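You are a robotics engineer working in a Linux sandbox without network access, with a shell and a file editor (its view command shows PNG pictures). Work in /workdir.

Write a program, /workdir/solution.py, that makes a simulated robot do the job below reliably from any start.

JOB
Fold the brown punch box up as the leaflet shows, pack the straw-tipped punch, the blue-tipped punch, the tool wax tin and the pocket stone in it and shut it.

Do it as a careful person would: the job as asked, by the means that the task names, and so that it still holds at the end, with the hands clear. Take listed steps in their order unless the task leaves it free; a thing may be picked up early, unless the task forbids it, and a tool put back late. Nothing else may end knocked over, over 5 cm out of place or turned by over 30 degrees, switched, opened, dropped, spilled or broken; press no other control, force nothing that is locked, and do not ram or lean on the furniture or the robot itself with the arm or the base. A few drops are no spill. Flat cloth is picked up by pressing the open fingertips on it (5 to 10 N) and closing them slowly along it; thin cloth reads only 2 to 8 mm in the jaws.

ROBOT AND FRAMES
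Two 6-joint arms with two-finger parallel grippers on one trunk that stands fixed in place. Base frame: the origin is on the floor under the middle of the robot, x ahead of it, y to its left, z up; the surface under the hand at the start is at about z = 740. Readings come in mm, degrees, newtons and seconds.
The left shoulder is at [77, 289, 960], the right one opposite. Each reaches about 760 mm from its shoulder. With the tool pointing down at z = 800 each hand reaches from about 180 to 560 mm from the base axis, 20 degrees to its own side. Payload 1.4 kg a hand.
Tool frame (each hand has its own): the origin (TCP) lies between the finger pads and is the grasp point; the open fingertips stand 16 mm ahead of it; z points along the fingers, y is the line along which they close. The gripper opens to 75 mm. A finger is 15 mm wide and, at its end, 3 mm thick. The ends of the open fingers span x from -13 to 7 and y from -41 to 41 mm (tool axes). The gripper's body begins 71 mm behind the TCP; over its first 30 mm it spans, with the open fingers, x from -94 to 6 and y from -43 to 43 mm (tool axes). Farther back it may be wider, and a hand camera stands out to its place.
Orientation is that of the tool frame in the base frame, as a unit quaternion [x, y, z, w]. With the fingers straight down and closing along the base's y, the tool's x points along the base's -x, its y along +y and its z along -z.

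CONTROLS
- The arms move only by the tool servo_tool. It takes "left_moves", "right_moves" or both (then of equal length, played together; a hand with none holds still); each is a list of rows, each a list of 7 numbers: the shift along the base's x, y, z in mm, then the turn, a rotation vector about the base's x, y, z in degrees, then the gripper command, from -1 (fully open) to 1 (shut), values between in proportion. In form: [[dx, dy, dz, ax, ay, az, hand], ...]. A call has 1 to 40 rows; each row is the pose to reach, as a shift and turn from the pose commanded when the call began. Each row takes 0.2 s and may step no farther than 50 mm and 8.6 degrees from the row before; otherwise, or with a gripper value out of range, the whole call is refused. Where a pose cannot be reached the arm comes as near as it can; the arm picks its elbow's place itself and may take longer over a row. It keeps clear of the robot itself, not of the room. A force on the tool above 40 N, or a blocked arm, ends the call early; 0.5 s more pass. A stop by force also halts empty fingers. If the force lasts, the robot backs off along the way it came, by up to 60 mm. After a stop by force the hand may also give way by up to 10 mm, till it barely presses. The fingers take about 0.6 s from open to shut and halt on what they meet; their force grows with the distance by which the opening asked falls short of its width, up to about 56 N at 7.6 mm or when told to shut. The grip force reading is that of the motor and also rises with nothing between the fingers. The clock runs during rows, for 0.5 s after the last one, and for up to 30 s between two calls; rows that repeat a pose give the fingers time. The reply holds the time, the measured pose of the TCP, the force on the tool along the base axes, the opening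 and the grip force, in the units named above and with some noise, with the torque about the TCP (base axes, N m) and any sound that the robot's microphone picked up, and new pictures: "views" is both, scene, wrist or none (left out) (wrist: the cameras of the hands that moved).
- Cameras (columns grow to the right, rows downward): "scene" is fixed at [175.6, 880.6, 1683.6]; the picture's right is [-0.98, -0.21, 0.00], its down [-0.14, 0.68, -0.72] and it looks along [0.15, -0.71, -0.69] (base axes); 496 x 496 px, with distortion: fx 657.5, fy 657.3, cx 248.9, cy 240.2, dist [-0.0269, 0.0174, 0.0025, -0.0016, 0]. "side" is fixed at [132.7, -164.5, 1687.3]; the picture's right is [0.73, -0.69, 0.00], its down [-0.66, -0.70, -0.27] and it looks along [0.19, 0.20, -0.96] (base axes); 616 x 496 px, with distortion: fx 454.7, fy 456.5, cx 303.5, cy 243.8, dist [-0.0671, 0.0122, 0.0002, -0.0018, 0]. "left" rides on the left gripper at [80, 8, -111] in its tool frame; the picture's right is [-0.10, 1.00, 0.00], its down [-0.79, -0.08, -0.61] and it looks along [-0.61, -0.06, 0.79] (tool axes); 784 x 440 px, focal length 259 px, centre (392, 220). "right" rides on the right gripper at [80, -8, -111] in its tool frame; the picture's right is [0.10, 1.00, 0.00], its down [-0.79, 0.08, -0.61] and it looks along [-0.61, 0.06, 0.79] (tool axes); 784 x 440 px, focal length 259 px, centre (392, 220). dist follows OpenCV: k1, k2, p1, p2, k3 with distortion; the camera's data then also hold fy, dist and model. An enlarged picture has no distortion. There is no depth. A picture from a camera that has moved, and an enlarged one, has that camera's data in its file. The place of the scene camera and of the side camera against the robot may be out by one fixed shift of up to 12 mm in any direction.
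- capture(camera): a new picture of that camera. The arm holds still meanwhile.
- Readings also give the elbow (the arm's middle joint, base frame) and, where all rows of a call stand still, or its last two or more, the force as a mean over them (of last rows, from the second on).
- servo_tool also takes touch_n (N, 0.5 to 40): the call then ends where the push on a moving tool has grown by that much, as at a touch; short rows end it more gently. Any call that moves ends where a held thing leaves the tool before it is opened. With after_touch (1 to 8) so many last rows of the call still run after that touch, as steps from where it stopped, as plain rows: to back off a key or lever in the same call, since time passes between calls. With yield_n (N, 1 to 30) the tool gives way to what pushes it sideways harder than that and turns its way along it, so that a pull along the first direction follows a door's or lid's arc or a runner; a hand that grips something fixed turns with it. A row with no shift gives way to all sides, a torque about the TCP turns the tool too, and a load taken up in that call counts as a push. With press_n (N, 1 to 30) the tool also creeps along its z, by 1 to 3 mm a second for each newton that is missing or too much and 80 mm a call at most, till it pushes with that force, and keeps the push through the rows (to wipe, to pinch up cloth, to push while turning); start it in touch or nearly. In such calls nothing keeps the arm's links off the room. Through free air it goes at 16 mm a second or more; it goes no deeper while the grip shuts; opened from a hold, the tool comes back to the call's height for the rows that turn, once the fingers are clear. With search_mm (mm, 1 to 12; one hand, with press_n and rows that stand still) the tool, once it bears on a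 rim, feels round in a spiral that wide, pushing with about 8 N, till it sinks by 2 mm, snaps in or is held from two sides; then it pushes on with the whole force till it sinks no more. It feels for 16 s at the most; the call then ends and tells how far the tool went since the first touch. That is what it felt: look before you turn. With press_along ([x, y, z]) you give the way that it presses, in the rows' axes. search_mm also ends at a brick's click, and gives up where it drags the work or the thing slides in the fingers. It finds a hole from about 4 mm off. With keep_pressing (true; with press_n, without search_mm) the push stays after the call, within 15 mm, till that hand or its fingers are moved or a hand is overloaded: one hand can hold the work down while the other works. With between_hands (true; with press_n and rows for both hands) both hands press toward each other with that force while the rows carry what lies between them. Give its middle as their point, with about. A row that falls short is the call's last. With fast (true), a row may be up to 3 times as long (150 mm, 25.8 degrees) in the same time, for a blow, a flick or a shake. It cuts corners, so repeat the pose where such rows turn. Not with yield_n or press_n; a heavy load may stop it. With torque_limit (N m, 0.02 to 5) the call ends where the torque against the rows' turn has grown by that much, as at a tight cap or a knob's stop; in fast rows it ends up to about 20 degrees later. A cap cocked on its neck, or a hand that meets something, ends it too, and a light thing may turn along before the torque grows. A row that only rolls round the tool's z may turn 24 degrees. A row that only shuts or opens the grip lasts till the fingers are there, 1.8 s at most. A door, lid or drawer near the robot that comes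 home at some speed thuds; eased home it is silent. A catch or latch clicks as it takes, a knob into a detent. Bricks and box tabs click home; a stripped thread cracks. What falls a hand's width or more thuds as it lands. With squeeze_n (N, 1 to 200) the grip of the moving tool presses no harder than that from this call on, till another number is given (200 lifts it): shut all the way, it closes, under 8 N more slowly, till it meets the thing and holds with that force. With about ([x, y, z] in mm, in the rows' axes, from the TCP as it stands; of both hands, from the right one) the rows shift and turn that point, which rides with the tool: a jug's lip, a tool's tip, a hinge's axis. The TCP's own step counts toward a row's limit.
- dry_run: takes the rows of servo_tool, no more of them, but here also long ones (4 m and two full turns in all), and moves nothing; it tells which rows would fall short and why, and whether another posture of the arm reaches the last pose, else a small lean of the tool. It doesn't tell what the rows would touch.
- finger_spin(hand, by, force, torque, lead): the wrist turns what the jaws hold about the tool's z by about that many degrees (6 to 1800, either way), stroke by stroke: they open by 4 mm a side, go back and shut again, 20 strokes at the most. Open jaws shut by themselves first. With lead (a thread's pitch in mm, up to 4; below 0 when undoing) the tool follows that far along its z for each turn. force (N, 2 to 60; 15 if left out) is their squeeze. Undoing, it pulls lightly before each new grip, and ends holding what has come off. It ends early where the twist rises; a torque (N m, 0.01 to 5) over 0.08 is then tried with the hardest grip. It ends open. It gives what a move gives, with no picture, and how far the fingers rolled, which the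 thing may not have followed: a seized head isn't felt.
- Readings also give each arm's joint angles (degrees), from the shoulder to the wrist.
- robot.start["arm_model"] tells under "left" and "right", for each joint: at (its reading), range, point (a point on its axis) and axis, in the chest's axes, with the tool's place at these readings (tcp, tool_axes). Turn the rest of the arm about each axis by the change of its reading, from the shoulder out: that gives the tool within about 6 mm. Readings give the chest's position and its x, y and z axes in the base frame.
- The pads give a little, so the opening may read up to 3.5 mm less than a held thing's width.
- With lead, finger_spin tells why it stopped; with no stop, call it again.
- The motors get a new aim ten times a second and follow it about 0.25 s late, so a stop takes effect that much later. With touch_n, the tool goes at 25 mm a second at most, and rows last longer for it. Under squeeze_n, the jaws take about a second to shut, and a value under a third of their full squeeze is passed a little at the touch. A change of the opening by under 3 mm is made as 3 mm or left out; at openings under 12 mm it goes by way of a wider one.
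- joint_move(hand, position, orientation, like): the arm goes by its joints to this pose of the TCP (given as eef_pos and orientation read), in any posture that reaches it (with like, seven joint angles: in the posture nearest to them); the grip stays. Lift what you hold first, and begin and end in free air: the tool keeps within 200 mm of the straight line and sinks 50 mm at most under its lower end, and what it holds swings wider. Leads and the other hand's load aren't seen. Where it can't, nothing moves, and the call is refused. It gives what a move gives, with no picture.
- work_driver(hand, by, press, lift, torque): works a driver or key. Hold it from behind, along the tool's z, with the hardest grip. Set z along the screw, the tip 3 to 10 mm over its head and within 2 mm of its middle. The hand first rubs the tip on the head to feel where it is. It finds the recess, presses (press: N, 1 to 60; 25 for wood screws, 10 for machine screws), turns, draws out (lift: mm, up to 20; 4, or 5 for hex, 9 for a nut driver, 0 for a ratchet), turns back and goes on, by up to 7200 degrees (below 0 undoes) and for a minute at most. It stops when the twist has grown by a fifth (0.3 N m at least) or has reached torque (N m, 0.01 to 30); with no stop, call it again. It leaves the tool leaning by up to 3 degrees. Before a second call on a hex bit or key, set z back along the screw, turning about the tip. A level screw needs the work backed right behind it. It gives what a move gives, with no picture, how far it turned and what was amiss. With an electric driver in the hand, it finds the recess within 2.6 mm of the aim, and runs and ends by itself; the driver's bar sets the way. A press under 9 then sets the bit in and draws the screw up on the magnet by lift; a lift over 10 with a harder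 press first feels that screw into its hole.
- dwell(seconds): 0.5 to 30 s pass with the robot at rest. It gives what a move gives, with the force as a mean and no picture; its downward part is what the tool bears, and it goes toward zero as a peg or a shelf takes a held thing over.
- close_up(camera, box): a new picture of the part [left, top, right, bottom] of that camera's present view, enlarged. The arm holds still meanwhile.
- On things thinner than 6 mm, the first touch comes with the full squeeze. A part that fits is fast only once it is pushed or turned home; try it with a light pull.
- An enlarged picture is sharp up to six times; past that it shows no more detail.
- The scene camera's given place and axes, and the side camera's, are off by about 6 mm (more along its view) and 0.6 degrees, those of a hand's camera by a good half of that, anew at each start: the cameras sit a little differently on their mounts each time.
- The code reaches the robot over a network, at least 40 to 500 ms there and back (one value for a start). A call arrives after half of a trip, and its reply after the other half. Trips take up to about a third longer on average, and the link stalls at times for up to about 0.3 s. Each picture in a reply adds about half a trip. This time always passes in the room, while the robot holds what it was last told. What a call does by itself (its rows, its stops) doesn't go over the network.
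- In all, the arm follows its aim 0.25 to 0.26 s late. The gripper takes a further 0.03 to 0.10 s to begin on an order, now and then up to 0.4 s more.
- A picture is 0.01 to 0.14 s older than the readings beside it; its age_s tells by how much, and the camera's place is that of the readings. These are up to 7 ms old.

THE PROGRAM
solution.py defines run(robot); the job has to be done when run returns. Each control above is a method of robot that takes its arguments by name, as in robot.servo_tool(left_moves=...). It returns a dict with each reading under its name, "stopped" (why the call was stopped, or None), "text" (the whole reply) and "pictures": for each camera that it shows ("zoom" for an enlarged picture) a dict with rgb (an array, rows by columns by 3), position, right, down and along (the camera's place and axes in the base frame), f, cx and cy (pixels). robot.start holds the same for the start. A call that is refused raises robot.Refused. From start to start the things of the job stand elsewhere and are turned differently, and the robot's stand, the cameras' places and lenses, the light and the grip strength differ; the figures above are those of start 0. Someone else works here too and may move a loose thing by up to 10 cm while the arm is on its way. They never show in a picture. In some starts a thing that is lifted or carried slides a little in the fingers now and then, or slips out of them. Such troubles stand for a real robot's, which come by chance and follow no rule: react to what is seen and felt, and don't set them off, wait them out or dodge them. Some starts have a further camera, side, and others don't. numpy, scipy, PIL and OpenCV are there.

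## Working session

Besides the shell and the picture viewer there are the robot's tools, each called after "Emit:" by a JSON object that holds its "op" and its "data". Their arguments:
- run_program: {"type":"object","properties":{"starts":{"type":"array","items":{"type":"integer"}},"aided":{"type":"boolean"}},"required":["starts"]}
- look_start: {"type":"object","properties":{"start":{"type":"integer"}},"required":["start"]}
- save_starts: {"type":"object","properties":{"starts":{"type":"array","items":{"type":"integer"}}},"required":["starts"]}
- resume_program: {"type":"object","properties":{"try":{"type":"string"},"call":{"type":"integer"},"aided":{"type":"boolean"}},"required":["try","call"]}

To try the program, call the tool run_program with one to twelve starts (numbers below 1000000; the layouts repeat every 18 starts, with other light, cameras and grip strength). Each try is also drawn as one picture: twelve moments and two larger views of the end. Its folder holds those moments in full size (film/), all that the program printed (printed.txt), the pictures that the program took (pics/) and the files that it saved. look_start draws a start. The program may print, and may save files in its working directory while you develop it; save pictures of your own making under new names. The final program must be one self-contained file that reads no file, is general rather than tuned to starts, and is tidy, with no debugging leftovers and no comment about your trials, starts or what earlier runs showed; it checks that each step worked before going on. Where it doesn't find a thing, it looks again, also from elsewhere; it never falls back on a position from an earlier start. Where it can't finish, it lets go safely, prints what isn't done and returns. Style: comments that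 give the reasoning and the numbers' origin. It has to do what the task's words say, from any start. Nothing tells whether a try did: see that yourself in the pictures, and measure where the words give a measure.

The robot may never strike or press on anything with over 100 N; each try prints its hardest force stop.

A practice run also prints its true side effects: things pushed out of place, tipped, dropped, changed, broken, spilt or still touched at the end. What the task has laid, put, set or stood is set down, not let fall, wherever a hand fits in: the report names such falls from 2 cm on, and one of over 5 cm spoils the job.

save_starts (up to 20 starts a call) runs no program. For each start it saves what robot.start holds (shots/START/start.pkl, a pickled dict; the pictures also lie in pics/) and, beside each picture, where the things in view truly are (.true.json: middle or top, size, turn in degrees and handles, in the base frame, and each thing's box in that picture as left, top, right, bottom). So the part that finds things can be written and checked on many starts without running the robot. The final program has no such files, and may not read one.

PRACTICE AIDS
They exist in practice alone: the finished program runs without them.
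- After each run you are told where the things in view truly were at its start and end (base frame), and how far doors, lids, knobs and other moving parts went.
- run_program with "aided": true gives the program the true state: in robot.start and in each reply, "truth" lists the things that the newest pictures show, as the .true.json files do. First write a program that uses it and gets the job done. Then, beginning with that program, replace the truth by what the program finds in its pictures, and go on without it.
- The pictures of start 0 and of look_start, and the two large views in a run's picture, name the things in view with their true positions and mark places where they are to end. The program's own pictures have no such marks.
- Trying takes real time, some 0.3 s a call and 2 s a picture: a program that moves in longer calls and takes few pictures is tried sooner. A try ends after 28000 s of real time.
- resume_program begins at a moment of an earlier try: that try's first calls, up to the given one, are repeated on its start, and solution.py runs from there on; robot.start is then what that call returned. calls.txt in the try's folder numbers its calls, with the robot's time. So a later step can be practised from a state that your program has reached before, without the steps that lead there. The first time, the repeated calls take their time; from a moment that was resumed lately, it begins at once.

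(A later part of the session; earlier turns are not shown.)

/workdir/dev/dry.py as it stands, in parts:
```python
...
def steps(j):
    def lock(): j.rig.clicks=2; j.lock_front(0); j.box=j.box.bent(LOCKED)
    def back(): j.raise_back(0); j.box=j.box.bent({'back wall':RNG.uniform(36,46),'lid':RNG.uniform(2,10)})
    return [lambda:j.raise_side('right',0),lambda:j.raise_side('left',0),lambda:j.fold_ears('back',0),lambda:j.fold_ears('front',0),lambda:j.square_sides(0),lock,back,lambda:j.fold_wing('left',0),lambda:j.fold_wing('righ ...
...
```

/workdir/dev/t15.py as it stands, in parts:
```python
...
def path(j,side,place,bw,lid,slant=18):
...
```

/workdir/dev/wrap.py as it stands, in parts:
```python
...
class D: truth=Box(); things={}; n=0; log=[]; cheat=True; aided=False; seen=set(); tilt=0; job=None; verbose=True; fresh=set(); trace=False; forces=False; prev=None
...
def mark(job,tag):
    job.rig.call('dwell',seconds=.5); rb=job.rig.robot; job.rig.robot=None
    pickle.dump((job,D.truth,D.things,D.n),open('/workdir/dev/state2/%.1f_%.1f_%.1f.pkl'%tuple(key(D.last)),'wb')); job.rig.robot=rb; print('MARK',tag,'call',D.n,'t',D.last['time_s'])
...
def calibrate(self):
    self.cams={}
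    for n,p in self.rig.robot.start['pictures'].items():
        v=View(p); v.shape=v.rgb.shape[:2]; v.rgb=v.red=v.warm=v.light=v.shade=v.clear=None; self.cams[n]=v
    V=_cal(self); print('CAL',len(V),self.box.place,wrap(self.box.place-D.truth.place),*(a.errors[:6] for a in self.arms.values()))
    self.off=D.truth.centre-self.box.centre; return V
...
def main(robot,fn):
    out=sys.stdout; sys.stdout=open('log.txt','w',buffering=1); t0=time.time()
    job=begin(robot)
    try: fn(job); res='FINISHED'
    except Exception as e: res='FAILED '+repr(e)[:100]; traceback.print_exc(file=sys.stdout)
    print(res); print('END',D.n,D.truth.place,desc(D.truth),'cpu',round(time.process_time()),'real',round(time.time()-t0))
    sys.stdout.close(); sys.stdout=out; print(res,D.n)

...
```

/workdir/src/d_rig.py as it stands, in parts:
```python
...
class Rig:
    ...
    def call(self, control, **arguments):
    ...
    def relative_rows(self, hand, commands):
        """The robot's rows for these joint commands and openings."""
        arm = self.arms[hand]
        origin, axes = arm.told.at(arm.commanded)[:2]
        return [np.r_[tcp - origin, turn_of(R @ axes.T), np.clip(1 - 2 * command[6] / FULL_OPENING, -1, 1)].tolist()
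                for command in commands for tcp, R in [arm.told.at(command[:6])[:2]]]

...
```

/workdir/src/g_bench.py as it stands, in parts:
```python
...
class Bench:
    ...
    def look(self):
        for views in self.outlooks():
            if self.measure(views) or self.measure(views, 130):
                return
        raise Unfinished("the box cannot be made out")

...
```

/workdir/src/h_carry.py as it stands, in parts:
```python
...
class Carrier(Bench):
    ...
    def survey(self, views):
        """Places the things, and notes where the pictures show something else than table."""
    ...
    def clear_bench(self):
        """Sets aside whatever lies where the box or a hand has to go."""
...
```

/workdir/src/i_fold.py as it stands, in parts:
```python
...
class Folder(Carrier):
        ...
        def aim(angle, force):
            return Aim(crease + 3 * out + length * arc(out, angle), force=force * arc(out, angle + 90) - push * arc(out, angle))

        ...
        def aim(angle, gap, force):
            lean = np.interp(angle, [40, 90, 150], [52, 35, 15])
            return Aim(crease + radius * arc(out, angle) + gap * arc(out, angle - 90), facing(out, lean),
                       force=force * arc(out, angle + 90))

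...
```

Emit:
{"op": "run_program", "data": {"starts": [19,23,26,27,35,32]}}

```text
start 19: the program ran to its end; ended at 1129 s after 632 calls; force stops 0; side effects: none; picture: runs/082_start19/film.png
truly, at the start (base frame, mm): brown punch box middle [443.0, -48.0, 741.0], turned 121.0 degrees; straw-tipped punch middle [244.0, 222.0, 749.0], turned -102.0 degrees; brown punch box inside top [441.0, -49.0, 743.0], turned 121.0 degrees; blue-tipped punch middle [465.0, 229.0, 748.0], turned -28.0 degrees; tool wax tin middle [358.0, -374.0, 749.0], turned 83.0 degrees; pocket stone middle [450.0, -241.0, 748.0], turned -89.0 degrees; brown punch box lid middle [298.0, -134.0, 741.0], turned to -0.0 degrees (shut 90.0, open 0.0); brown punch box lid flap middle [232.0, -174.0, 741.0], turned to 0.0 degrees (shut 90.0, open 0.0); brown punch box left lid wing middle [341.0, -212.0, 741.0], turned to 0.0 degrees (shut 90.0, open 0.0); brown punch box back wall middle [368.0, -93.0, 741.0], turned to -0.0 degrees (shut 90.0, open 0.0); brown punch box right lid wing middle [250.0, -60.0, 741.0], turned to 0.0 degrees (shut 90.0, open 0.0); brown punch box right back ear middle [318.0, -7.0, 741.0], turned to 0.0 degrees (shut 90.0, open 0.0); brown punch box left back ear middle [419.0, -177.0, 741.0], turned to 0.0 degrees (shut 90.0, open 0.0); brown punch box right side middle [392.0, 37.0, 741.0], turned to -0.0 degrees (shut 90.0, open 0.0); brown punch box left side middle [493.0, -134.0, 741.0], turned to -0.0 degrees (shut 90.0, open 0.0); brown punch box right front ear middle [469.0, 82.0, 741.0], turned to -0.0 degrees (shut 90.0, open 0.0)
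truly, at the end (base frame, mm): brown punch box middle [395.0, -52.0, 741.0], turned -1.0 degrees; straw-tipped punch middle [394.0, -6.0, 752.0], turned 180.0 degrees; brown punch box inside top [395.0, -50.0, 743.0], turned -1.0 degrees; blue-tipped punch middle [394.0, -32.0, 751.0], turned -7.0 degrees; tool wax tin middle [356.0, -72.0, 752.0], turned 142.0 degrees; pocket stone middle [418.0, -83.0, 751.0], turned 0.0 degrees; brown punch box wall top middle [393.0, -113.0, 787.0], turned to 81.4 degrees (shut 90.0, open 0.0); brown punch box front wall middle [393.0, -116.0, 764.0], turned to 89.4 degrees (shut 90.0, open 0.0); brown punch box inner wall middle [394.0, -109.0, 765.0], turned to 97.6 degrees (shut 90.0, open 0.0); brown punch box lid flap middle [394.0, -105.0, 762.0], turned to 83.7 degrees (shut 90.0, open 0.0); brown punch box right front ear middle [441.0, -114.0, 764.0], turned to 89.6 degrees (shut 90.0, open 0.0); brown punch box left front ear middle [346.0, -112.0, 764.0], turned to 89.6 degrees (shut 90.0, open 0.0); brown punch box back wall middle [396.0, 13.0, 764.0], turned to 87.4 degrees (shut 90.0, open 0.0); brown punch box lid middle [395.0, -45.0, 783.0], turned to 95.8 degrees (shut 90.0, open 0.0); brown punch box left back ear middle [345.0, 10.0, 764.0], turned to 89.4 degrees (shut 90.0, open 0.0); brown punch box right back ear middle [447.0, 8.0, 764.0], turned to 89.4 degrees (shut 90.0, open 0.0)
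truly, parts that move: brown punch box lid turns from 90 (shut) to 0 (open) degrees: -0 at the start, -0.1 to 95.8 on the way, 95.8 at the end; brown punch box lid flap turns from 90 (shut) to 0 (open) degrees: 0 at the start, -15.9 to 121 on the way, 83.7 at the end; brown punch box left lid wing turns from 90 (shut) to 0 (open) degrees: 0 at the start, 0 to 159.5 on the way, 87.9 at the end; brown punch box back wall turns from 90 (shut) to 0 (open) degrees: -0 at the start, -0.4 to 91.1 on the way, 87.4 at the end; brown punch box right lid wing turns from 90 (shut) to 0 (open) degrees: 0 at the start, -0.3 to 159.5 on the way, 88.1 at the end; brown punch box right back ear turns from 90 (shut) to 0 (open) degrees: 0 at the start, -70.6 to 168.8 on the way, 89.4 at the end; brown punch box left back ear turns from 90 (shut) to 0 (open) degrees: 0 at the start, -71.4 to 169 on the way, 89.4 at the end; brown punch box right side turns from 90 (shut) to 0 (open) degrees: -0 at the start, -0.1 to 158.4 on the way, 90.4 at the end
moving the box: stopped in row 3 (left hand): the arm was blocked (hand on something outside); the commanded pose is now the measured one; trying again
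The box is folded, packed and shut.

start 23: the program ran to its end; ended at 167 s after 95 calls; force stops 1, the hardest at 40 N; side effects: none; picture: runs/082_start23/film.png
truly, at the start (base frame, mm): brown punch box middle [508.0, -148.0, 741.0], turned 55.0 degrees; straw-tipped punch middle [411.0, 84.0, 749.0], turned 12.0 degrees; brown punch box inside top [506.0, -147.0, 743.0], turned 55.0 degrees; blue-tipped punch middle [547.0, 95.0, 748.0], turned -145.0 degrees; tool wax tin middle [525.0, -419.0, 749.0], turned 170.0 degrees; pocket stone middle [440.0, -368.0, 748.0], turned 64.0 degrees; brown punch box left back ear middle [381.0, -180.0, 741.0], turned to 0.0 degrees (shut 90.0, open 0.0); brown punch box left side middle [451.0, -230.0, 741.0], turned to -0.0 degrees (shut 90.0, open 0.0); brown punch box left lid wing middle [317.0, -123.0, 741.0], turned to 0.0 degrees (shut 90.0, open 0.0); brown punch box left front ear middle [525.0, -280.0, 741.0], turned to -0.0 degrees (shut 90.0, open 0.0); brown punch box back wall middle [437.0, -99.0, 741.0], turned to -0.0 degrees (shut 90.0, open 0.0); brown punch box lid middle [370.0, -52.0, 741.0], turned to -0.0 degrees (shut 90.0, open 0.0); folded blue t-shirt middle [540.0, 458.0, 769.0], turned -89.0 degrees; folded blue t-shirt middle [536.0, 448.0, 749.0], turned -91.0 degrees; brown punch box front wall middle [579.0, -198.0, 741.0], turned to -0.0 degrees (shut 90.0, open 0.0); brown punch box lid flap middle [306.0, -8.0, 741.0], turned to 0.0 degrees (shut 90.0, open 0.0)
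truly, at the end (base frame, mm): brown punch box middle [508.0, -148.0, 741.0], turned 55.0 degrees; straw-tipped punch middle [586.0, 210.0, 749.0], turned 91.0 degrees; brown punch box inside top [506.0, -147.0, 743.0], turned 55.0 degrees; blue-tipped punch middle [540.0, 236.0, 748.0], turned -91.0 degrees; tool wax tin middle [525.0, -419.0, 749.0], turned 170.0 degrees; pocket stone middle [439.0, -396.0, 748.0], turned -1.0 degrees; brown punch box left side middle [451.0, -230.0, 741.0], turned to -0.0 degrees (shut 90.0, open 0.0); brown punch box right back ear middle [494.0, -18.0, 741.0], turned to 0.0 degrees (shut 90.0, open 0.0); brown punch box left front ear middle [525.0, -280.0, 741.0], turned to -0.0 degrees (shut 90.0, open 0.0); brown punch box right lid wing middle [418.0, 22.0, 741.0], turned to 0.0 degrees (shut 90.0, open 0.0); brown punch box left back ear middle [381.0, -180.0, 741.0], turned to 0.0 degrees (shut 90.0, open 0.0); brown punch box front wall middle [579.0, -198.0, 741.0], turned to -0.0 degrees (shut 90.0, open 0.0); brown punch box right side middle [564.0, -67.0, 741.0], turned to -0.0 degrees (shut 90.0, open 0.0); brown punch box wall top middle [600.0, -212.0, 741.0], turned to -0.0 degrees (shut 90.0, open 0.0); brown punch box back wall middle [437.0, -99.0, 741.0], turned to -0.0 degrees (shut 90.0, open 0.0); brown punch box inner wall middle [621.0, -227.0, 741.0], turned to 0.0 degrees (shut 90.0, open 0.0)
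truly, parts that move: brown punch box left back ear turns from 90 (shut) to 0 (open) degrees: 0 at the start, 0 to 0 on the way, 0 at the end; brown punch box left side turns from 90 (shut) to 0 (open) degrees: -0 at the start, -0 to -0 on the way, -0 at the end; brown punch box left lid wing turns from 90 (shut) to 0 (open) degrees: 0 at the start, 0 to 0 on the way, 0 at the end; brown punch box left front ear turns from 90 (shut) to 0 (open) degrees: -0 at the start, -0 to -0 on the way, -0 at the end; brown punch box back wall turns from 90 (shut) to 0 (open) degrees: -0 at the start, -0 to -0 on the way, -0 at the end; brown punch box lid turns from 90 (shut) to 0 (open) degrees: -0 at the start, -0 to -0 on the way, -0 at the end; brown punch box front wall turns from 90 (shut) to 0 (open) degrees: -0 at the start, -0 to -0 on the way, -0 at the end; brown punch box lid flap turns from 90 (shut) to 0 (open) degrees: 0 at the start, 0 to 0 on the way, 0 at the end
Not done: stopped in row 18 (left hand): the force on the tool passed its limit at 40 N (the readings are from after the stop); the commanded pose is now the measured one.

start 26: the program ran to its end; ended at 1117 s after 621 calls; force stops 0; side effects: none; picture: runs/082_start26/film.png
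truly, at the start (base frame, mm): brown punch box middle [432.0, 108.0, 741.0], turned 109.0 degrees; straw-tipped punch middle [285.0, 329.0, 749.0], turned 34.0 degrees; brown punch box inside top [430.0, 108.0, 743.0], turned 109.0 degrees; blue-tipped punch middle [279.0, 236.0, 748.0], turned -18.0 degrees; tool wax tin middle [378.0, -185.0, 749.0], turned -155.0 degrees; pocket stone middle [458.0, -149.0, 748.0], turned -146.0 degrees; brown punch box right back ear middle [318.0, 173.0, 741.0], turned to 0.0 degrees (shut 90.0, open 0.0); brown punch box left lid wing middle [300.0, -32.0, 741.0], turned to 0.0 degrees (shut 90.0, open 0.0); brown punch box right side middle [399.0, 202.0, 741.0], turned to -0.0 degrees (shut 90.0, open 0.0); brown punch box left back ear middle [384.0, -14.0, 741.0], turned to 0.0 degrees (shut 90.0, open 0.0); brown punch box right lid wing middle [241.0, 135.0, 741.0], turned to 0.0 degrees (shut 90.0, open 0.0); brown punch box back wall middle [350.0, 80.0, 741.0], turned to -0.0 degrees (shut 90.0, open 0.0); brown punch box lid middle [273.0, 52.0, 741.0], turned to -0.0 degrees (shut 90.0, open 0.0); brown punch box right front ear middle [483.0, 231.0, 741.0], turned to -0.0 degrees (shut 90.0, open 0.0); brown punch box lid flap middle [201.0, 27.0, 741.0], turned to 0.0 degrees (shut 90.0, open 0.0); brown punch box left side middle [465.0, 15.0, 741.0], turned to -0.0 degrees (shut 90.0, open 0.0)
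truly, at the end (base frame, mm): brown punch box middle [386.0, -47.0, 741.0], turned -1.0 degrees; straw-tipped punch middle [385.0, -1.0, 752.0], turned -2.0 degrees; brown punch box inside top [386.0, -46.0, 743.0], turned -1.0 degrees; blue-tipped punch middle [387.0, -28.0, 751.0], turned -8.0 degrees; tool wax tin middle [348.0, -67.0, 752.0], turned -95.0 degrees; brown punch box wall top middle [385.0, -108.0, 787.0], turned to 82.3 degrees (shut 90.0, open 0.0); brown punch box front wall middle [385.0, -112.0, 764.0], turned to 89.4 degrees (shut 90.0, open 0.0); brown punch box inner wall middle [385.0, -105.0, 765.0], turned to 96.7 degrees (shut 90.0, open 0.0); brown punch box lid flap middle [385.0, -100.0, 762.0], turned to 83.7 degrees (shut 90.0, open 0.0); brown punch box left front ear middle [337.0, -107.0, 764.0], turned to 89.6 degrees (shut 90.0, open 0.0); brown punch box back wall middle [387.0, 18.0, 764.0], turned to 87.4 degrees (shut 90.0, open 0.0); brown punch box lid middle [386.0, -40.0, 783.0], turned to 95.8 degrees (shut 90.0, open 0.0); brown punch box left back ear middle [336.0, 14.0, 764.0], turned to 89.4 degrees (shut 90.0, open 0.0); brown punch box right back ear middle [438.0, 13.0, 764.0], turned to 89.4 degrees (shut 90.0, open 0.0); brown punch box right side middle [462.0, -49.0, 764.0], turned to 90.2 degrees (shut 90.0, open 0.0); brown punch box right lid wing middle [459.0, -43.0, 766.0], turned to 87.7 degrees (shut 90.0, open 0.0)
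truly, parts that move: brown punch box right back ear turns from 90 (shut) to 0 (open) degrees: 0 at the start, -73.1 to 154.8 on the way, 89.4 at the end; brown punch box left lid wing turns from 90 (shut) to 0 (open) degrees: 0 at the start, -0.4 to 156.4 on the way, 87.7 at the end; brown punch box right side turns from 90 (shut) to 0 (open) degrees: -0 at the start, -0.1 to 159.1 on the way, 90.2 at the end; brown punch box left back ear turns from 90 (shut) to 0 (open) degrees: 0 at the start, -73.9 to 168.1 on the way, 89.4 at the end; brown punch box right lid wing turns from 90 (shut) to 0 (open) degrees: 0 at the start, -0.2 to 159.7 on the way, 87.7 at the end; brown punch box back wall turns from 90 (shut) to 0 (open) degrees: -0 at the start, -0.6 to 91 on the way, 87.4 at the end; brown punch box lid turns from 90 (shut) to 0 (open) degrees: -0 at the start, -0 to 95.8 on the way, 95.8 at the end; brown punch box right front ear turns from 90 (shut) to 0 (open) degrees: -0 at the start, -73.2 to 145.5 on the way, 89.6 at the end
raising the right side: the finger did not get under the side; trying again
The box is folded, packed and shut.

start 27: the program ran to its end; ended at 1189 s after 618 calls; force stops 0; side effects: none; picture: runs/082_start27/film.png
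truly, at the start (base frame, mm): brown punch box middle [453.0, 1.0, 741.0], turned 81.0 degrees; straw-tipped punch middle [500.0, 252.0, 749.0], turned -103.0 degrees; brown punch box inside top [451.0, 1.0, 743.0], turned 81.0 degrees; blue-tipped punch middle [297.0, 197.0, 748.0], turned 41.0 degrees; tool wax tin middle [269.0, -198.0, 749.0], turned 26.0 degrees; pocket stone middle [450.0, -193.0, 748.0], turned 141.0 degrees; brown punch box right lid wing middle [297.0, 114.0, 741.0], turned to 0.0 degrees (shut 90.0, open 0.0); brown punch box left back ear middle [353.0, -84.0, 741.0], turned to 0.0 degrees (shut 90.0, open 0.0); brown punch box left lid wing middle [271.0, -61.0, 741.0], turned to 0.0 degrees (shut 90.0, open 0.0); brown punch box right back ear middle [383.0, 112.0, 741.0], turned to 0.0 degrees (shut 90.0, open 0.0); brown punch box lid middle [287.0, 26.0, 741.0], turned to -0.0 degrees (shut 90.0, open 0.0); brown punch box back wall middle [367.0, 14.0, 741.0], turned to -0.0 degrees (shut 90.0, open 0.0); brown punch box lid flap middle [211.0, 38.0, 741.0], turned to -0.0 degrees (shut 90.0, open 0.0); brown punch box left side middle [438.0, -97.0, 741.0], turned to -0.0 degrees (shut 90.0, open 0.0); brown punch box right side middle [468.0, 99.0, 741.0], turned to -0.0 degrees (shut 90.0, open 0.0); brown punch box left front ear middle [526.0, -111.0, 741.0], turned to -0.0 degrees (shut 90.0, open 0.0)
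truly, at the end (base frame, mm): brown punch box middle [379.0, -47.0, 741.0], turned -1.0 degrees; straw-tipped punch middle [381.0, 1.0, 752.0], turned 3.0 degrees; brown punch box inside top [379.0, -46.0, 743.0], turned -1.0 degrees; blue-tipped punch middle [383.0, -26.0, 751.0], turned -13.0 degrees; tool wax tin middle [340.0, -66.0, 752.0], turned 85.0 degrees; brown punch box wall top middle [379.0, -109.0, 787.0], turned to 83.5 degrees (shut 90.0, open 0.0); brown punch box front wall middle [378.0, -112.0, 764.0], turned to 89.4 degrees (shut 90.0, open 0.0); brown punch box inner wall middle [379.0, -105.0, 765.0], turned to 95.6 degrees (shut 90.0, open 0.0); brown punch box lid flap middle [379.0, -100.0, 763.0], turned to 84.3 degrees (shut 90.0, open 0.0); brown punch box right front ear middle [427.0, -109.0, 764.0], turned to 89.6 degrees (shut 90.0, open 0.0); brown punch box left front ear middle [331.0, -108.0, 764.0], turned to 89.6 degrees (shut 90.0, open 0.0); brown punch box back wall middle [380.0, 18.0, 764.0], turned to 87.3 degrees (shut 90.0, open 0.0); brown punch box lid middle [379.0, -40.0, 784.0], turned to 95.2 degrees (shut 90.0, open 0.0); brown punch box left back ear middle [329.0, 14.0, 764.0], turned to 89.4 degrees (shut 90.0, open 0.0); brown punch box right side middle [456.0, -49.0, 764.0], turned to 89.8 degrees (shut 90.0, open 0.0); brown punch box right lid wing middle [452.0, -43.0, 767.0], turned to 88.2 degrees (shut 90.0, open 0.0)
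truly, parts that move: brown punch box right lid wing turns from 90 (shut) to 0 (open) degrees: 0 at the start, 0 to 159.6 on the way, 88.2 at the end; brown punch box left back ear turns from 90 (shut) to 0 (open) degrees: 0 at the start, -76 to 167.9 on the way, 89.4 at the end; brown punch box left lid wing turns from 90 (shut) to 0 (open) degrees: 0 at the start, -0.1 to 159.5 on the way, 88.2 at the end; brown punch box right back ear turns from 90 (shut) to 0 (open) degrees: 0 at the start, -70.3 to 155.5 on the way, 89.4 at the end; brown punch box lid turns from 90 (shut) to 0 (open) degrees: -0 at the start, -0 to 95.2 on the way, 95.2 at the end; brown punch box back wall turns from 90 (shut) to 0 (open) degrees: -0 at the start, -0.6 to 90.9 on the way, 87.3 at the end; brown punch box lid flap turns from 90 (shut) to 0 (open) degrees: -0 at the start, -16 to 116.3 on the way, 84.3 at the end; brown punch box left side turns from 90 (shut) to 0 (open) degrees: -0 at the start, -0.1 to 160 on the way, 90 at the end
The box is folded, packed and shut.

start 35: the program ran to its end; ended at 1134 s after 613 calls; force stops 0; side effects: none; picture: runs/082_start35/film.png
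truly, at the start (base frame, mm): brown punch box middle [391.0, 21.0, 741.0], turned 80.0 degrees; straw-tipped punch middle [244.0, 219.0, 749.0], turned -109.0 degrees; brown punch box inside top [389.0, 22.0, 743.0], turned 80.0 degrees; blue-tipped punch middle [487.0, 304.0, 748.0], turned -128.0 degrees; tool wax tin middle [250.0, -133.0, 749.0], turned -96.0 degrees; pocket stone middle [332.0, -217.0, 748.0], turned 40.0 degrees; brown punch box left back ear middle [289.0, -61.0, 741.0], turned to 0.0 degrees (shut 90.0, open 0.0); brown punch box left side middle [373.0, -76.0, 741.0], turned to -0.0 degrees (shut 90.0, open 0.0); brown punch box left lid wing middle [207.0, -36.0, 741.0], turned to 0.0 degrees (shut 90.0, open 0.0); brown punch box left front ear middle [461.0, -92.0, 741.0], turned to -0.0 degrees (shut 90.0, open 0.0); brown punch box back wall middle [305.0, 36.0, 741.0], turned to -0.0 degrees (shut 90.0, open 0.0); brown punch box lid middle [225.0, 51.0, 741.0], turned to -0.0 degrees (shut 90.0, open 0.0); brown punch box right lid wing middle [238.0, 138.0, 741.0], turned to 0.0 degrees (shut 90.0, open 0.0); brown punch box right back ear middle [323.0, 134.0, 741.0], turned to 0.0 degrees (shut 90.0, open 0.0); brown punch box front wall middle [476.0, 6.0, 741.0], turned to -0.0 degrees (shut 90.0, open 0.0); brown punch box wall top middle [502.0, 2.0, 741.0], turned to -0.0 degrees (shut 90.0, open 0.0)
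truly, at the end (base frame, mm): brown punch box middle [387.0, -43.0, 741.0], turned -1.0 degrees; straw-tipped punch middle [385.0, 6.0, 752.0], turned 179.0 degrees; brown punch box inside top [387.0, -42.0, 743.0], turned -1.0 degrees; blue-tipped punch middle [391.0, -21.0, 751.0], turned -10.0 degrees; tool wax tin middle [346.0, -64.0, 752.0], turned -41.0 degrees; pocket stone middle [411.0, -75.0, 751.0], turned 179.0 degrees; brown punch box wall top middle [387.0, -104.0, 787.0], turned to 81.9 degrees (shut 90.0, open 0.0); brown punch box front wall middle [387.0, -108.0, 764.0], turned to 89.4 degrees (shut 90.0, open 0.0); brown punch box inner wall middle [387.0, -101.0, 765.0], turned to 97.1 degrees (shut 90.0, open 0.0); brown punch box lid flap middle [387.0, -96.0, 762.0], turned to 83.7 degrees (shut 90.0, open 0.0); brown punch box right front ear middle [435.0, -105.0, 764.0], turned to 89.6 degrees (shut 90.0, open 0.0); brown punch box left front ear middle [339.0, -104.0, 764.0], turned to 89.6 degrees (shut 90.0, open 0.0); brown punch box back wall middle [388.0, 22.0, 764.0], turned to 87.4 degrees (shut 90.0, open 0.0); brown punch box left back ear middle [337.0, 18.0, 764.0], turned to 89.4 degrees (shut 90.0, open 0.0); brown punch box lid middle [388.0, -36.0, 783.0], turned to 95.8 degrees (shut 90.0, open 0.0); brown punch box right back ear middle [439.0, 17.0, 764.0], turned to 89.4 degrees (shut 90.0, open 0.0)
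truly, parts that move: brown punch box left back ear turns from 90 (shut) to 0 (open) degrees: 0 at the start, -74.3 to 167.7 on the way, 89.4 at the end; brown punch box left side turns from 90 (shut) to 0 (open) degrees: -0 at the start, -0.1 to 159.5 on the way, 90.3 at the end; brown punch box left lid wing turns from 90 (shut) to 0 (open) degrees: 0 at the start, 0 to 158.4 on the way, 87.7 at the end; brown punch box left front ear turns from 90 (shut) to 0 (open) degrees: -0 at the start, -74.3 to 144.5 on the way, 89.6 at the end; brown punch box back wall turns from 90 (shut) to 0 (open) degrees: -0 at the start, -1.3 to 90.9 on the way, 87.4 at the end; brown punch box lid turns from 90 (shut) to 0 (open) degrees: -0 at the start, -0 to 95.8 on the way, 95.8 at the end; brown punch box right lid wing turns from 90 (shut) to 0 (open) degrees: 0 at the start, -0.6 to 159.3 on the way, 87.7 at the end; brown punch box right back ear turns from 90 (shut) to 0 (open) degrees: 0 at the start, -70.9 to 159.5 on the way, 89.4 at the end
The box is folded, packed and shut.

start 32: the program ran to its end; ended at 1031 s after 576 calls; force stops 0; side effects: none; picture: runs/082_start32/film.png
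truly, at the start (base frame, mm): brown punch box middle [348.0, -24.0, 741.0], turned -81.0 degrees; straw-tipped punch middle [258.0, 225.0, 749.0], turned -104.0 degrees; brown punch box inside top [349.0, -24.0, 743.0], turned -81.0 degrees; blue-tipped punch middle [464.0, 286.0, 748.0], turned -177.0 degrees; tool wax tin middle [366.0, -336.0, 749.0], turned -104.0 degrees; pocket stone middle [438.0, -200.0, 748.0], turned -123.0 degrees; brown punch box left side middle [332.0, 74.0, 741.0], turned to -0.0 degrees (shut 90.0, open 0.0); brown punch box left front ear middle [244.0, 60.0, 741.0], turned to -0.0 degrees (shut 90.0, open 0.0); brown punch box left back ear middle [417.0, 87.0, 741.0], turned to 0.0 degrees (shut 90.0, open 0.0); brown punch box front wall middle [262.0, -37.0, 741.0], turned to -0.0 degrees (shut 90.0, open 0.0); brown punch box right front ear middle [275.0, -136.0, 741.0], turned to -0.0 degrees (shut 90.0, open 0.0); brown punch box back wall middle [433.0, -10.0, 741.0], turned to -0.0 degrees (shut 90.0, open 0.0); brown punch box wall top middle [236.0, -41.0, 741.0], turned to -0.0 degrees (shut 90.0, open 0.0); brown punch box right side middle [363.0, -122.0, 741.0], turned to -0.0 degrees (shut 90.0, open 0.0); brown punch box inner wall middle [211.0, -45.0, 741.0], turned to 0.0 degrees (shut 90.0, open 0.0); brown punch box left lid wing middle [503.0, 90.0, 741.0], turned to 0.0 degrees (shut 90.0, open 0.0)
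truly, at the end (base frame, mm): brown punch box middle [398.0, -47.0, 741.0], turned 0.0 degrees; straw-tipped punch middle [401.0, 2.0, 752.0], turned 3.0 degrees; brown punch box inside top [398.0, -45.0, 743.0], turned 0.0 degrees; tool wax tin middle [361.0, -67.0, 752.0], turned -44.0 degrees; pocket stone middle [422.0, -77.0, 751.0], turned 0.0 degrees; brown punch box wall top middle [398.0, -108.0, 787.0], turned to 82.8 degrees (shut 90.0, open 0.0); brown punch box front wall middle [398.0, -111.0, 764.0], turned to 89.4 degrees (shut 90.0, open 0.0); brown punch box inner wall middle [398.0, -104.0, 765.0], turned to 96.2 degrees (shut 90.0, open 0.0); brown punch box lid flap middle [398.0, -99.0, 762.0], turned to 83.7 degrees (shut 90.0, open 0.0); brown punch box left front ear middle [350.0, -108.0, 764.0], turned to 89.6 degrees (shut 90.0, open 0.0); brown punch box back wall middle [398.0, 18.0, 764.0], turned to 87.4 degrees (shut 90.0, open 0.0); brown punch box lid middle [398.0, -40.0, 783.0], turned to 95.9 degrees (shut 90.0, open 0.0); brown punch box left back ear middle [347.0, 14.0, 764.0], turned to 89.4 degrees (shut 90.0, open 0.0); brown punch box right side middle [475.0, -47.0, 764.0], turned to 90.0 degrees (shut 90.0, open 0.0); brown punch box left side middle [322.0, -47.0, 764.0], turned to 89.9 degrees (shut 90.0, open 0.0); brown punch box left lid wing middle [325.0, -42.0, 766.0], turned to 87.7 degrees (shut 90.0, open 0.0)
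truly, parts that move: brown punch box left side turns from 90 (shut) to 0 (open) degrees: -0 at the start, -0 to 159.3 on the way, 89.9 at the end; brown punch box left front ear turns from 90 (shut) to 0 (open) degrees: -0 at the start, -73.7 to 149.3 on the way, 89.6 at the end; brown punch box left back ear turns from 90 (shut) to 0 (open) degrees: 0 at the start, -73.7 to 166.1 on the way, 89.4 at the end; brown punch box front wall turns from 90 (shut) to 0 (open) degrees: -0 at the start, -0 to 90.6 on the way, 89.4 at the end; brown punch box right front ear turns from 90 (shut) to 0 (open) degrees: -0 at the start, -72.4 to 146 on the way, 89.6 at the end; brown punch box back wall turns from 90 (shut) to 0 (open) degrees: -0 at the start, -0.6 to 90.9 on the way, 87.4 at the end; brown punch box wall top turns from 90 (shut) to 0 (open) degrees: -0 at the start, -0 to 98.3 on the way, 82.8 at the end; brown punch box right side turns from 90 (shut) to 0 (open) degrees: -0 at the start, -0 to 158.9 on the way, 90 at the end
The box is folded, packed and shut.
```

```bash
cd /workdir; cp solution.py dev/fallback_082.py; tail -22 runs/082_start23/calls.txt | cut -c1-250; ls runs/082_start23/pics | tail -12; ls runs/082_start23/film
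```

```text
74 132.3 s capture
75 134.8 s servo_tool
76 137.3 s servo_tool
77 137.6 s capture
78 139.3 s servo_tool
79 140.4 s servo_tool
80 140.7 s capture
81 142.4 s servo_tool
82 145.2 s servo_tool
83 146.5 s servo_tool
84 150.1 s servo_tool
85 151.4 s servo_tool
86 152.6 s servo_tool
87 153.9 s servo_tool
88 155.6 s servo_tool
89 156.7 s servo_tool
90 158.5 s servo_tool
91 160.3 s servo_tool
92 160.6 s capture
93 165.1 s servo_tool
94 166.2 s servo_tool
95 167.3 s servo_tool
076_right.json
076_right.png
078_right.json
078_right.png
093_right.json
093_right.png
096_left.json
096_left.png
100_left.json
100_left.png
114_left.json
114_left.png
00_0s.png
01_23s.png
02_34s.png
03_51s.png
04_70s.png
05_81s.png
06_92s.png
07_105s.png
08_118s.png
09_139s.png
10_158s.png
11_167s.png
```

View /workdir/runs/082_start23/film.png

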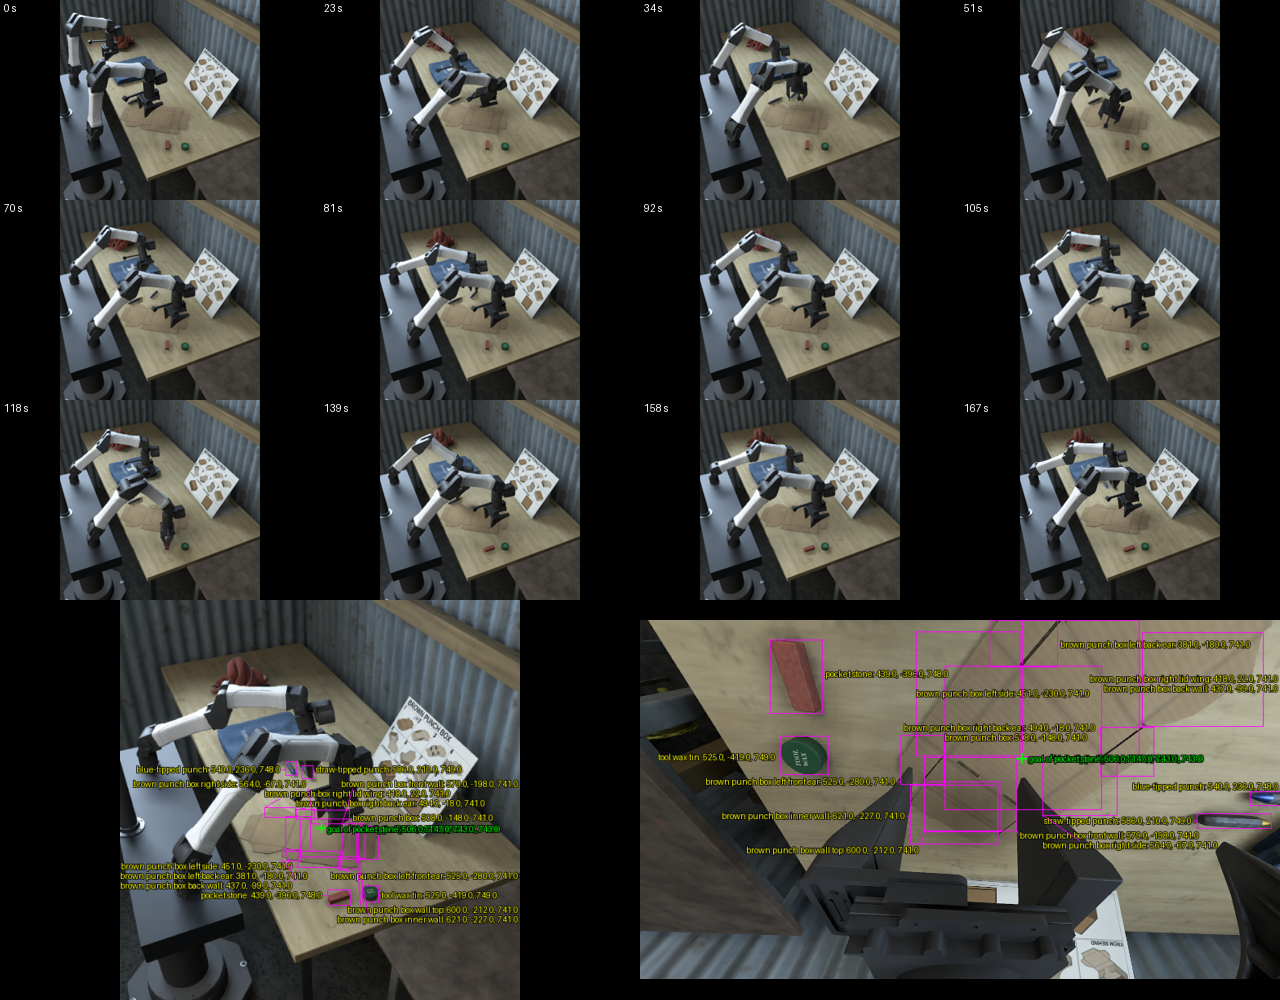

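```bash
cd /workdir; cat > solution.py <<'E'
import sys; sys.path[:0]=['/workdir/dev']
from wrap import *
D.cheat=False
def f(job):
    job.survey(job.calibrate()); job.clear_bench(); mark(job,'before look')
    a=job.arms['left']; print(a.joints,a.aim.tip,a.aim.axes)
    send=job.rig.send
    def s(steps,**k):
        for st in steps: print('   ',*(st[h] for h in st))
        try: send(steps,**k)
        finally: print(D.servo['text']); job.rig.call('capture',camera='scene'); job.rig.call('capture',camera='left')
    job.rig.send=s
    job.look()
def run(robot): main(robot,f)
E
```

```text
(no output)
```

Emit:
{"op": "run_program", "data": {"starts": [23], "aided": true}}

```text
start 23: the program ran to its end; ended at 184 s after 105 calls; force stops 0; side effects: none; picture: runs/083_start23/film.png
truly, at the start (base frame, mm): brown punch box middle [508.0, -148.0, 741.0], turned 55.0 degrees; straw-tipped punch middle [411.0, 84.0, 749.0], turned 12.0 degrees; brown punch box inside top [506.0, -147.0, 743.0], turned 55.0 degrees; blue-tipped punch middle [547.0, 95.0, 748.0], turned -145.0 degrees; tool wax tin middle [525.0, -419.0, 749.0], turned 170.0 degrees; pocket stone middle [440.0, -368.0, 748.0], turned 64.0 degrees; brown punch box left back ear middle [381.0, -180.0, 741.0], turned to 0.0 degrees (shut 90.0, open 0.0); brown punch box left side middle [451.0, -230.0, 741.0], turned to -0.0 degrees (shut 90.0, open 0.0); brown punch box left lid wing middle [317.0, -123.0, 741.0], turned to 0.0 degrees (shut 90.0, open 0.0); brown punch box left front ear middle [525.0, -280.0, 741.0], turned to -0.0 degrees (shut 90.0, open 0.0); brown punch box back wall middle [437.0, -99.0, 741.0], turned to -0.0 degrees (shut 90.0, open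 0.0); brown punch box lid middle [370.0, -52.0, 741.0], turned to -0.0 degrees (shut 90.0, open 0.0); folded blue t-shirt middle [540.0, 458.0, 769.0], turned -89.0 degrees; folded blue t-shirt middle [536.0, 448.0, 749.0], turned -91.0 degrees; brown punch box front wall middle [579.0, -198.0, 741.0], turned to -0.0 degrees (shut 90.0, open 0.0); brown punch box lid flap middle [306.0, -8.0, 741.0], turned to 0.0 degrees (shut 90.0, open 0.0)
truly, at the end (base frame, mm): brown punch box middle [508.0, -148.0, 741.0], turned 55.0 degrees; straw-tipped punch middle [581.0, 215.0, 749.0], turned 89.0 degrees; brown punch box inside top [506.0, -147.0, 743.0], turned 55.0 degrees; blue-tipped punch middle [538.0, 234.0, 748.0], turned -92.0 degrees; tool wax tin middle [525.0, -419.0, 749.0], turned 170.0 degrees; pocket stone middle [439.0, -396.0, 748.0], turned -1.0 degrees; brown punch box left side middle [451.0, -230.0, 741.0], turned to -0.0 degrees (shut 90.0, open 0.0); brown punch box left front ear middle [525.0, -280.0, 741.0], turned to -0.0 degrees (shut 90.0, open 0.0); brown punch box right lid wing middle [418.0, 22.0, 741.0], turned to 0.0 degrees (shut 90.0, open 0.0); brown punch box left back ear middle [381.0, -180.0, 741.0], turned to 0.0 degrees (shut 90.0, open 0.0); brown punch box right back ear middle [494.0, -18.0, 741.0], turned to 0.0 degrees (shut 90.0, open 0.0); brown punch box front wall middle [579.0, -198.0, 741.0], turned to -0.0 degrees (shut 90.0, open 0.0); brown punch box wall top middle [600.0, -212.0, 741.0], turned to -0.0 degrees (shut 90.0, open 0.0); brown punch box back wall middle [437.0, -99.0, 741.0], turned to -0.0 degrees (shut 90.0, open 0.0); brown punch box inner wall middle [621.0, -227.0, 741.0], turned to 0.0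 degrees (shut 90.0, open 0.0); brown punch box lid middle [370.0, -52.0, 741.0], turned to -0.0 degrees (shut 90.0, open 0.0)
truly, parts that move: brown punch box left back ear turns from 90 (shut) to 0 (open) degrees: 0 at the start, 0 to 0 on the way, 0 at the end; brown punch box left side turns from 90 (shut) to 0 (open) degrees: -0 at the start, -0 to -0 on the way, -0 at the end; brown punch box left lid wing turns from 90 (shut) to 0 (open) degrees: 0 at the start, 0 to 0 on the way, 0 at the end; brown punch box left front ear turns from 90 (shut) to 0 (open) degrees: -0 at the start, -0 to -0 on the way, -0 at the end; brown punch box back wall turns from 90 (shut) to 0 (open) degrees: -0 at the start, -0 to -0 on the way, -0 at the end; brown punch box lid turns from 90 (shut) to 0 (open) degrees: -0 at the start, -0 to -0 on the way, -0 at the end; brown punch box front wall turns from 90 (shut) to 0 (open) degrees: -0 at the start, -0 to -0 on the way, -0 at the end; brown punch box lid flap turns from 90 (shut) to 0 (open) degrees: 0 at the start, 0 to 0 on the way, 0 at the end
FINISHED 105
```

```bash
cd /workdir; cat runs/083_start23/log.txt | cut -c1-200 | head -75
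```

```text
CAL 21 [ 504.2 -141.2  146.1] [-3.8  6.8  1.1] [-0.8  0.6 -1.4  5.   0.3 -2.8] [ 0.4  0.5  0.1 -2.3 -0.5 -2.1]
  carry 34 blue-tipped punch left [539.8 100.8   8.5] 214 ([547.0, 95.0, 748.0], -145.0) -> [(array([530., 245.,   0.]), 90)]
  sight 38 stays blue-t True 0.70 [-1.8  2.2]
  sight 42 stays blue-t True 0.70 [-2.8  0.6]
  sight 54 clear_bench blue-t True 0.70 [-5.9  1.8]
  carry 57 pocket stone right [ 440.6 -363.8    8. ] 68 ([440.0, -368.0, 748.0], 64.0) -> [(array([ 440., -390.,    0.]), 0)]
  sight 59 stays pocket True 0.70 [ 3.2 -1.2]
  sight 61 stays pocket True 0.70 [3.3 0.5]
  sight 72 clear_bench pocket True 0.70 [2.8 0.8]
  carry 74 straw-tipped punch left [402.1  88.3   9.5] 13 ([411.0, 84.0, 749.0], 12.0) -> [(array([575., 220.,   0.]), 90)]
  sight 77 stays straw- True 0.68 [-5.6 -0.7]
  sight 80 stays straw- True 0.67 [-6.4 -2.3]
  sight 93 clear_bench straw- True 0.38 [-1.4 -0.3]
MARK before look call 94 t 173.6
[ 4.8 63.8 38.4 71.6 90.1 96.6] [575.4 219.7  67. ] [[ 0. -1. -0.]
 [-1. -0.  0.]
 [-0.  0. -1.]]
    [ 4.8 64.8 38.5 72.3 90.3 96.9 28. ] [-1.9 46.9 62.3 72.6 90.5  0.5 75. ]
    [ 6.1 63.8 40.  71.9 90.2 91.2 28. ] [-1.1 46.7 62.6 72.5 90.5  1.5 75. ]
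    [ 7.4 63.  40.8 71.9 90.1 86.  28. ] [-0.3 46.7 62.7 72.4 90.5  2.3 75. ]
    [ 8.7 62.3 41.4 72.2 90.1 80.9 28. ] [ 0.5 46.7 62.7 72.4 90.4  3.1 75. ]
    [10.  61.7 41.8 72.4 90.  75.9 28. ] [ 1.3 46.7 62.6 72.4 90.4  3.9 75. ]
    [11.5 61.1 42.  72.7 89.9 70.9 28. ] [ 2.1 46.9 62.4 72.5 90.4  4.7 75. ]
    [13.  60.7 42.1 73.1 89.8 65.9 28. ] [ 2.9 47.  62.2 72.7 90.3  5.5 75. ]
    [14.6 60.3 42.  73.5 89.7 61.1 28. ] [ 3.7 47.1 62.1 73.  90.3  6.3 75. ]
    [16.2 59.9 41.6 74.  89.6 56.3 34.7] [ 4.5 47.2 61.8 73.1 90.3  7.1 75. ]
    [17.9 59.7 41.2 74.5 89.5 51.5 41.4] [ 5.3 47.4 61.6 73.2 90.3  7.9 75. ]
    [19.6 59.5 40.8 75.1 89.4 46.8 48.1] [ 6.1 47.6 61.3 73.4 90.2  8.7 75. ]
    [21.4 59.3 40.3 75.7 89.4 42.2 54.9] [ 6.9 47.8 60.9 73.5 90.2  9.5 75. ]
    [23.2 59.2 39.7 76.4 89.3 37.6 61.6] [ 7.7 48.  60.5 73.7 90.2 10.3 75. ]
    [25.  59.1 38.9 77.2 89.3 33.  68.3] [ 8.5 48.3 60.  73.9 90.2 11.1 75. ]
    [26.9 59.2 38.1 78.  89.2 28.5 75. ] [ 9.2 48.6 59.5 74.1 90.2 11.9 75. ]
    [26.9 59.2 38.1 78.  89.2 28.5 75. ] [ 9.2 48.6 59.5 74.1 90.2 11.9 75. ]
    [26.9 59.2 38.1 78.  89.2 28.5 75. ] [ 9.2 48.6 59.5 74.1 90.2 11.9 75. ]
    [26.9 59.2 38.1 78.  89.2 28.5 75. ] [ 9.2 48.6 59.5 74.1 90.2 11.9 75. ]
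time_s: 178.1
left_eef_pos: [510.5, 45.0, 892.8]
left_orientation: [-0.014, 0.993, -0.068, 0.092]
left_wrist_force: [-2.5, 0.5, -1.8]
left_mean force: [-4.0, 2.02, -2.4]
left_torque: [-0.21, -0.49, 0.03]
left_opening: 74.8
left_gripper_force: 0.0
left_joint angles: [26.5, 62.6, 0.0, 29.0, 75.4, 87.9, 28.4]
left_elbow: [288.0, 186.0, 1081.0]
right_eef_pos: [471.3, -226.8, 878.6]
right_orientation: [0.023, 1.0, -0.005, -0.013]
right_wrist_force: [0.3, -0.5, -0.3]
right_mean force: [0.23, -0.33, -0.49]
right_torque: [0.02, -0.02, -0.01]
right_opening: 75.0
right_gripper_force: 0.0
right_joint angles: [9.0, 47.9, 0.0, 60.2, 73.5, 90.3, 11.7]
right_elbow: [273.1, -266.1, 1137.0]
left joints allow a turn about the tool's z of: [10.0, -90.0]
right joints allow a turn about the tool's z of: [110.0, -130.0]
chest position: [0.2, -0.1, 960.1]
chest axes: [[1.0, 0.0, 0.0], [0.0, 1.0, 0.0], [0.0, 0.0, 1.0]]
    [26.8 60.4 34.3 76.8 88.9 28.4 75. ] [ 9.2 48.3 59.8 73.9 90.2 11.9 75. ]
    [26.9 59.1 38.5 78.  89.7 28.8 75. ] [ 9.2 48.6 59.5 74.1 90.4 11.9 75. ]
    [26.9 59.1 38.5 78.  89.7 28.8 75. ] [ 9.2 48.6 59.5 74.1 90.4 11.9 75. ]
time_s: 180.2
left_eef_pos: [468.9, 68.6, 870.7]
left_orientation: [-0.017, 1.0, -0.01, 0.011]
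left_wrist_force: [5.4, -2.2, 0.1]
left_torque: [-0.18, -0.31, -0.01]
left_opening: 74.8
left_gripper_force: 0.1
left_joint angles: [26.8, 60.5, 0.0, 38.4, 79.5, 89.5, 28.8]
left_elbow: [282.9, 188.0, 1089.9]
right_eef_pos: [472.7, -226.3, 878.7]
right_orientation: [0.023, 1.0, -0.006, -0.016]
right_wrist_force: [-2.1, -0.3, -0.1]
right_torque: [0.02, 0.0, 0.01]
right_opening: 75.0
```

```bash
cd /workdir; sed -n 76,110p runs/083_start23/log.txt | cut -c1-150 | grep -v "^right\|chest"; cat > solution.py <<'E'
import sys; sys.path[:0]=['/workdir/dev']
from wrap import *
D.cheat=False
def f(job):
    a=job.arms['left']; print('cmd',a.commanded,'joints',a.joints,D.servo if 0 else '')
    call=job.rig.call
    def c(name,**k):
        if name=='servo_tool':
            print(np.array(k['left_moves']))
            print(call('dry_run',left_moves=k['left_moves'],right_moves=k['right_moves'])['text'])
        return call(name,**k)
    send=job.rig.send
    def s(steps,**k):
        job.rig.call=c
        job.rig.call=call
        h='left'; print(call('dry_run',left_moves=job.rig.relative_rows(h,[st[h] for st in steps]))['text'][:600])
        for i in range(0,len(steps),2):
            send(steps[i:i+2],**k); print(i,steps[min(i+1,len(steps)-1)]['left'],np.array(D.servo['left_joint angles']),np.array(D.servo['left_eef_pos']),np.array(D.servo['left_wrist_force']))
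    job.rig.send=s
    job.look()
def run(robot): main(robot,f)
E
```

```text
left joints allow a turn about the tool's z of: [150.0, -90.0]
    [26.9 59.1 38.1 77.4 89.5 28.7 75. ] [ 9.2 47.9 59.9 73.5 90.6 11.8 75. ]
    [26.9 59.1 38.1 77.4 89.5 28.7 75. ] [ 9.2 47.9 59.9 73.5 90.6 11.8 75. ]
time_s: 182.1
left_eef_pos: [468.1, 69.4, 879.3]
left_orientation: [-0.018, 1.0, -0.014, 0.015]
left_wrist_force: [-9.1, 3.8, -2.3]
left_torque: [-0.14, -0.28, -0.02]
left_opening: 74.8
left_gripper_force: 0.1
left_joint angles: [26.7, 59.0, 0.0, 39.2, 79.5, 89.4, 28.8]
left_elbow: [280.0, 188.9, 1095.9]
left joints allow a turn about the tool's z of: [150.0, -90.0]
  105 f/look ok n451 0.93 d[-6.5  7.5  0.9] 
FINISHED
END 105 [ 508. -148.  145.]  cpu 35 real 187
```

Emit:
{"op": "resume_program", "data": {"try": "083_start23", "call": 94, "aided": true}}

```text
start 23: the program ran to its end; ended at 190 s after 17 calls; force stops 0; side effects: none; picture: runs/084_start23/film.png
truly, at the start (base frame, mm): brown punch box middle [508.0, -148.0, 741.0], turned 55.0 degrees; straw-tipped punch middle [411.0, 84.0, 749.0], turned 12.0 degrees; brown punch box inside top [506.0, -147.0, 743.0], turned 55.0 degrees; blue-tipped punch middle [547.0, 95.0, 748.0], turned -145.0 degrees; tool wax tin middle [525.0, -419.0, 749.0], turned 170.0 degrees; pocket stone middle [440.0, -368.0, 748.0], turned 64.0 degrees; brown punch box left back ear middle [381.0, -180.0, 741.0], turned to 0.0 degrees (shut 90.0, open 0.0); brown punch box left side middle [451.0, -230.0, 741.0], turned to -0.0 degrees (shut 90.0, open 0.0); brown punch box left lid wing middle [317.0, -123.0, 741.0], turned to 0.0 degrees (shut 90.0, open 0.0); brown punch box left front ear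 middle [525.0, -280.0, 741.0], turned to -0.0 degrees (shut 90.0, open 0.0); brown punch box back wall middle [437.0, -99.0, 741.0], turned to -0.0 degrees (shut 90.0, open 0.0); brown punch box lid middle [370.0, -52.0, 741.0], turned to -0.0 degrees (shut 90.0, open 0.0); folded blue t-shirt middle [540.0, 458.0, 769.0], turned -89.0 degrees; folded blue t-shirt middle [536.0, 448.0, 749.0], turned -91.0 degrees; brown punch box front wall middle [579.0, -198.0, 741.0], turned to -0.0 degrees (shut 90.0, open 0.0); brown punch box lid flap middle [306.0, -8.0, 741.0], turned to 0.0 degrees (shut 90.0, open 0.0)
truly, at the end (base frame, mm): brown punch box middle [508.0, -148.0, 741.0], turned 55.0 degrees; straw-tipped punch middle [581.0, 215.0, 749.0], turned 89.0 degrees; brown punch box inside top [506.0, -147.0, 743.0], turned 55.0 degrees; blue-tipped punch middle [538.0, 234.0, 748.0], turned -92.0 degrees; tool wax tin middle [525.0, -419.0, 749.0], turned 170.0 degrees; pocket stone middle [439.0, -396.0, 748.0], turned -1.0 degrees; brown punch box left side middle [451.0, -230.0, 741.0], turned to -0.0 degrees (shut 90.0, open 0.0); brown punch box left front ear middle [525.0, -280.0, 741.0], turned to -0.0 degrees (shut 90.0, open 0.0); brown punch box right lid wing middle [418.0, 22.0, 741.0], turned to 0.0 degrees (shut 90.0, open 0.0); brown punch box left back ear middle [381.0, -180.0, 741.0], turned to 0.0 degrees (shut 90.0, open 0.0); brown punch box right back ear middle [494.0, -18.0, 741.0], turned to 0.0 degrees (shut 90.0, open 0.0); brown punch box front wall middle [579.0, -198.0, 741.0], turned to -0.0 degrees (shut 90.0, open 0.0); brown punch box wall top middle [600.0, -212.0, 741.0], turned to -0.0 degrees (shut 90.0, open 0.0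); brown punch box back wall middle [437.0, -99.0, 741.0], turned to -0.0 degrees (shut 90.0, open 0.0); brown punch box inner wall middle [621.0, -227.0, 741.0], turned to 0.0 degrees (shut 90.0, open 0.0); brown punch box lid middle [370.0, -52.0, 741.0], turned to -0.0 degrees (shut 90.0, open 0.0)
truly, parts that move: brown punch box left back ear turns from 90 (shut) to 0 (open) degrees: 0 at the start, 0 to 0 on the way, 0 at the end; brown punch box left side turns from 90 (shut) to 0 (open) degrees: -0 at the start, -0 to -0 on the way, -0 at the end; brown punch box left lid wing turns from 90 (shut) to 0 (open) degrees: 0 at the start, 0 to 0 on the way, 0 at the end; brown punch box left front ear turns from 90 (shut) to 0 (open) degrees: -0 at the start, -0 to -0 on the way, -0 at the end; brown punch box back wall turns from 90 (shut) to 0 (open) degrees: -0 at the start, -0 to -0 on the way, -0 at the end; brown punch box lid turns from 90 (shut) to 0 (open) degrees: -0 at the start, -0 to -0 on the way, -0 at the end; brown punch box front wall turns from 90 (shut) to 0 (open) degrees: -0 at the start, -0 to -0 on the way, -0 at the end; brown punch box lid flap turns from 90 (shut) to 0 (open) degrees: 0 at the start, 0 to 0 on the way, 0 at the end
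FINISHED 111
```

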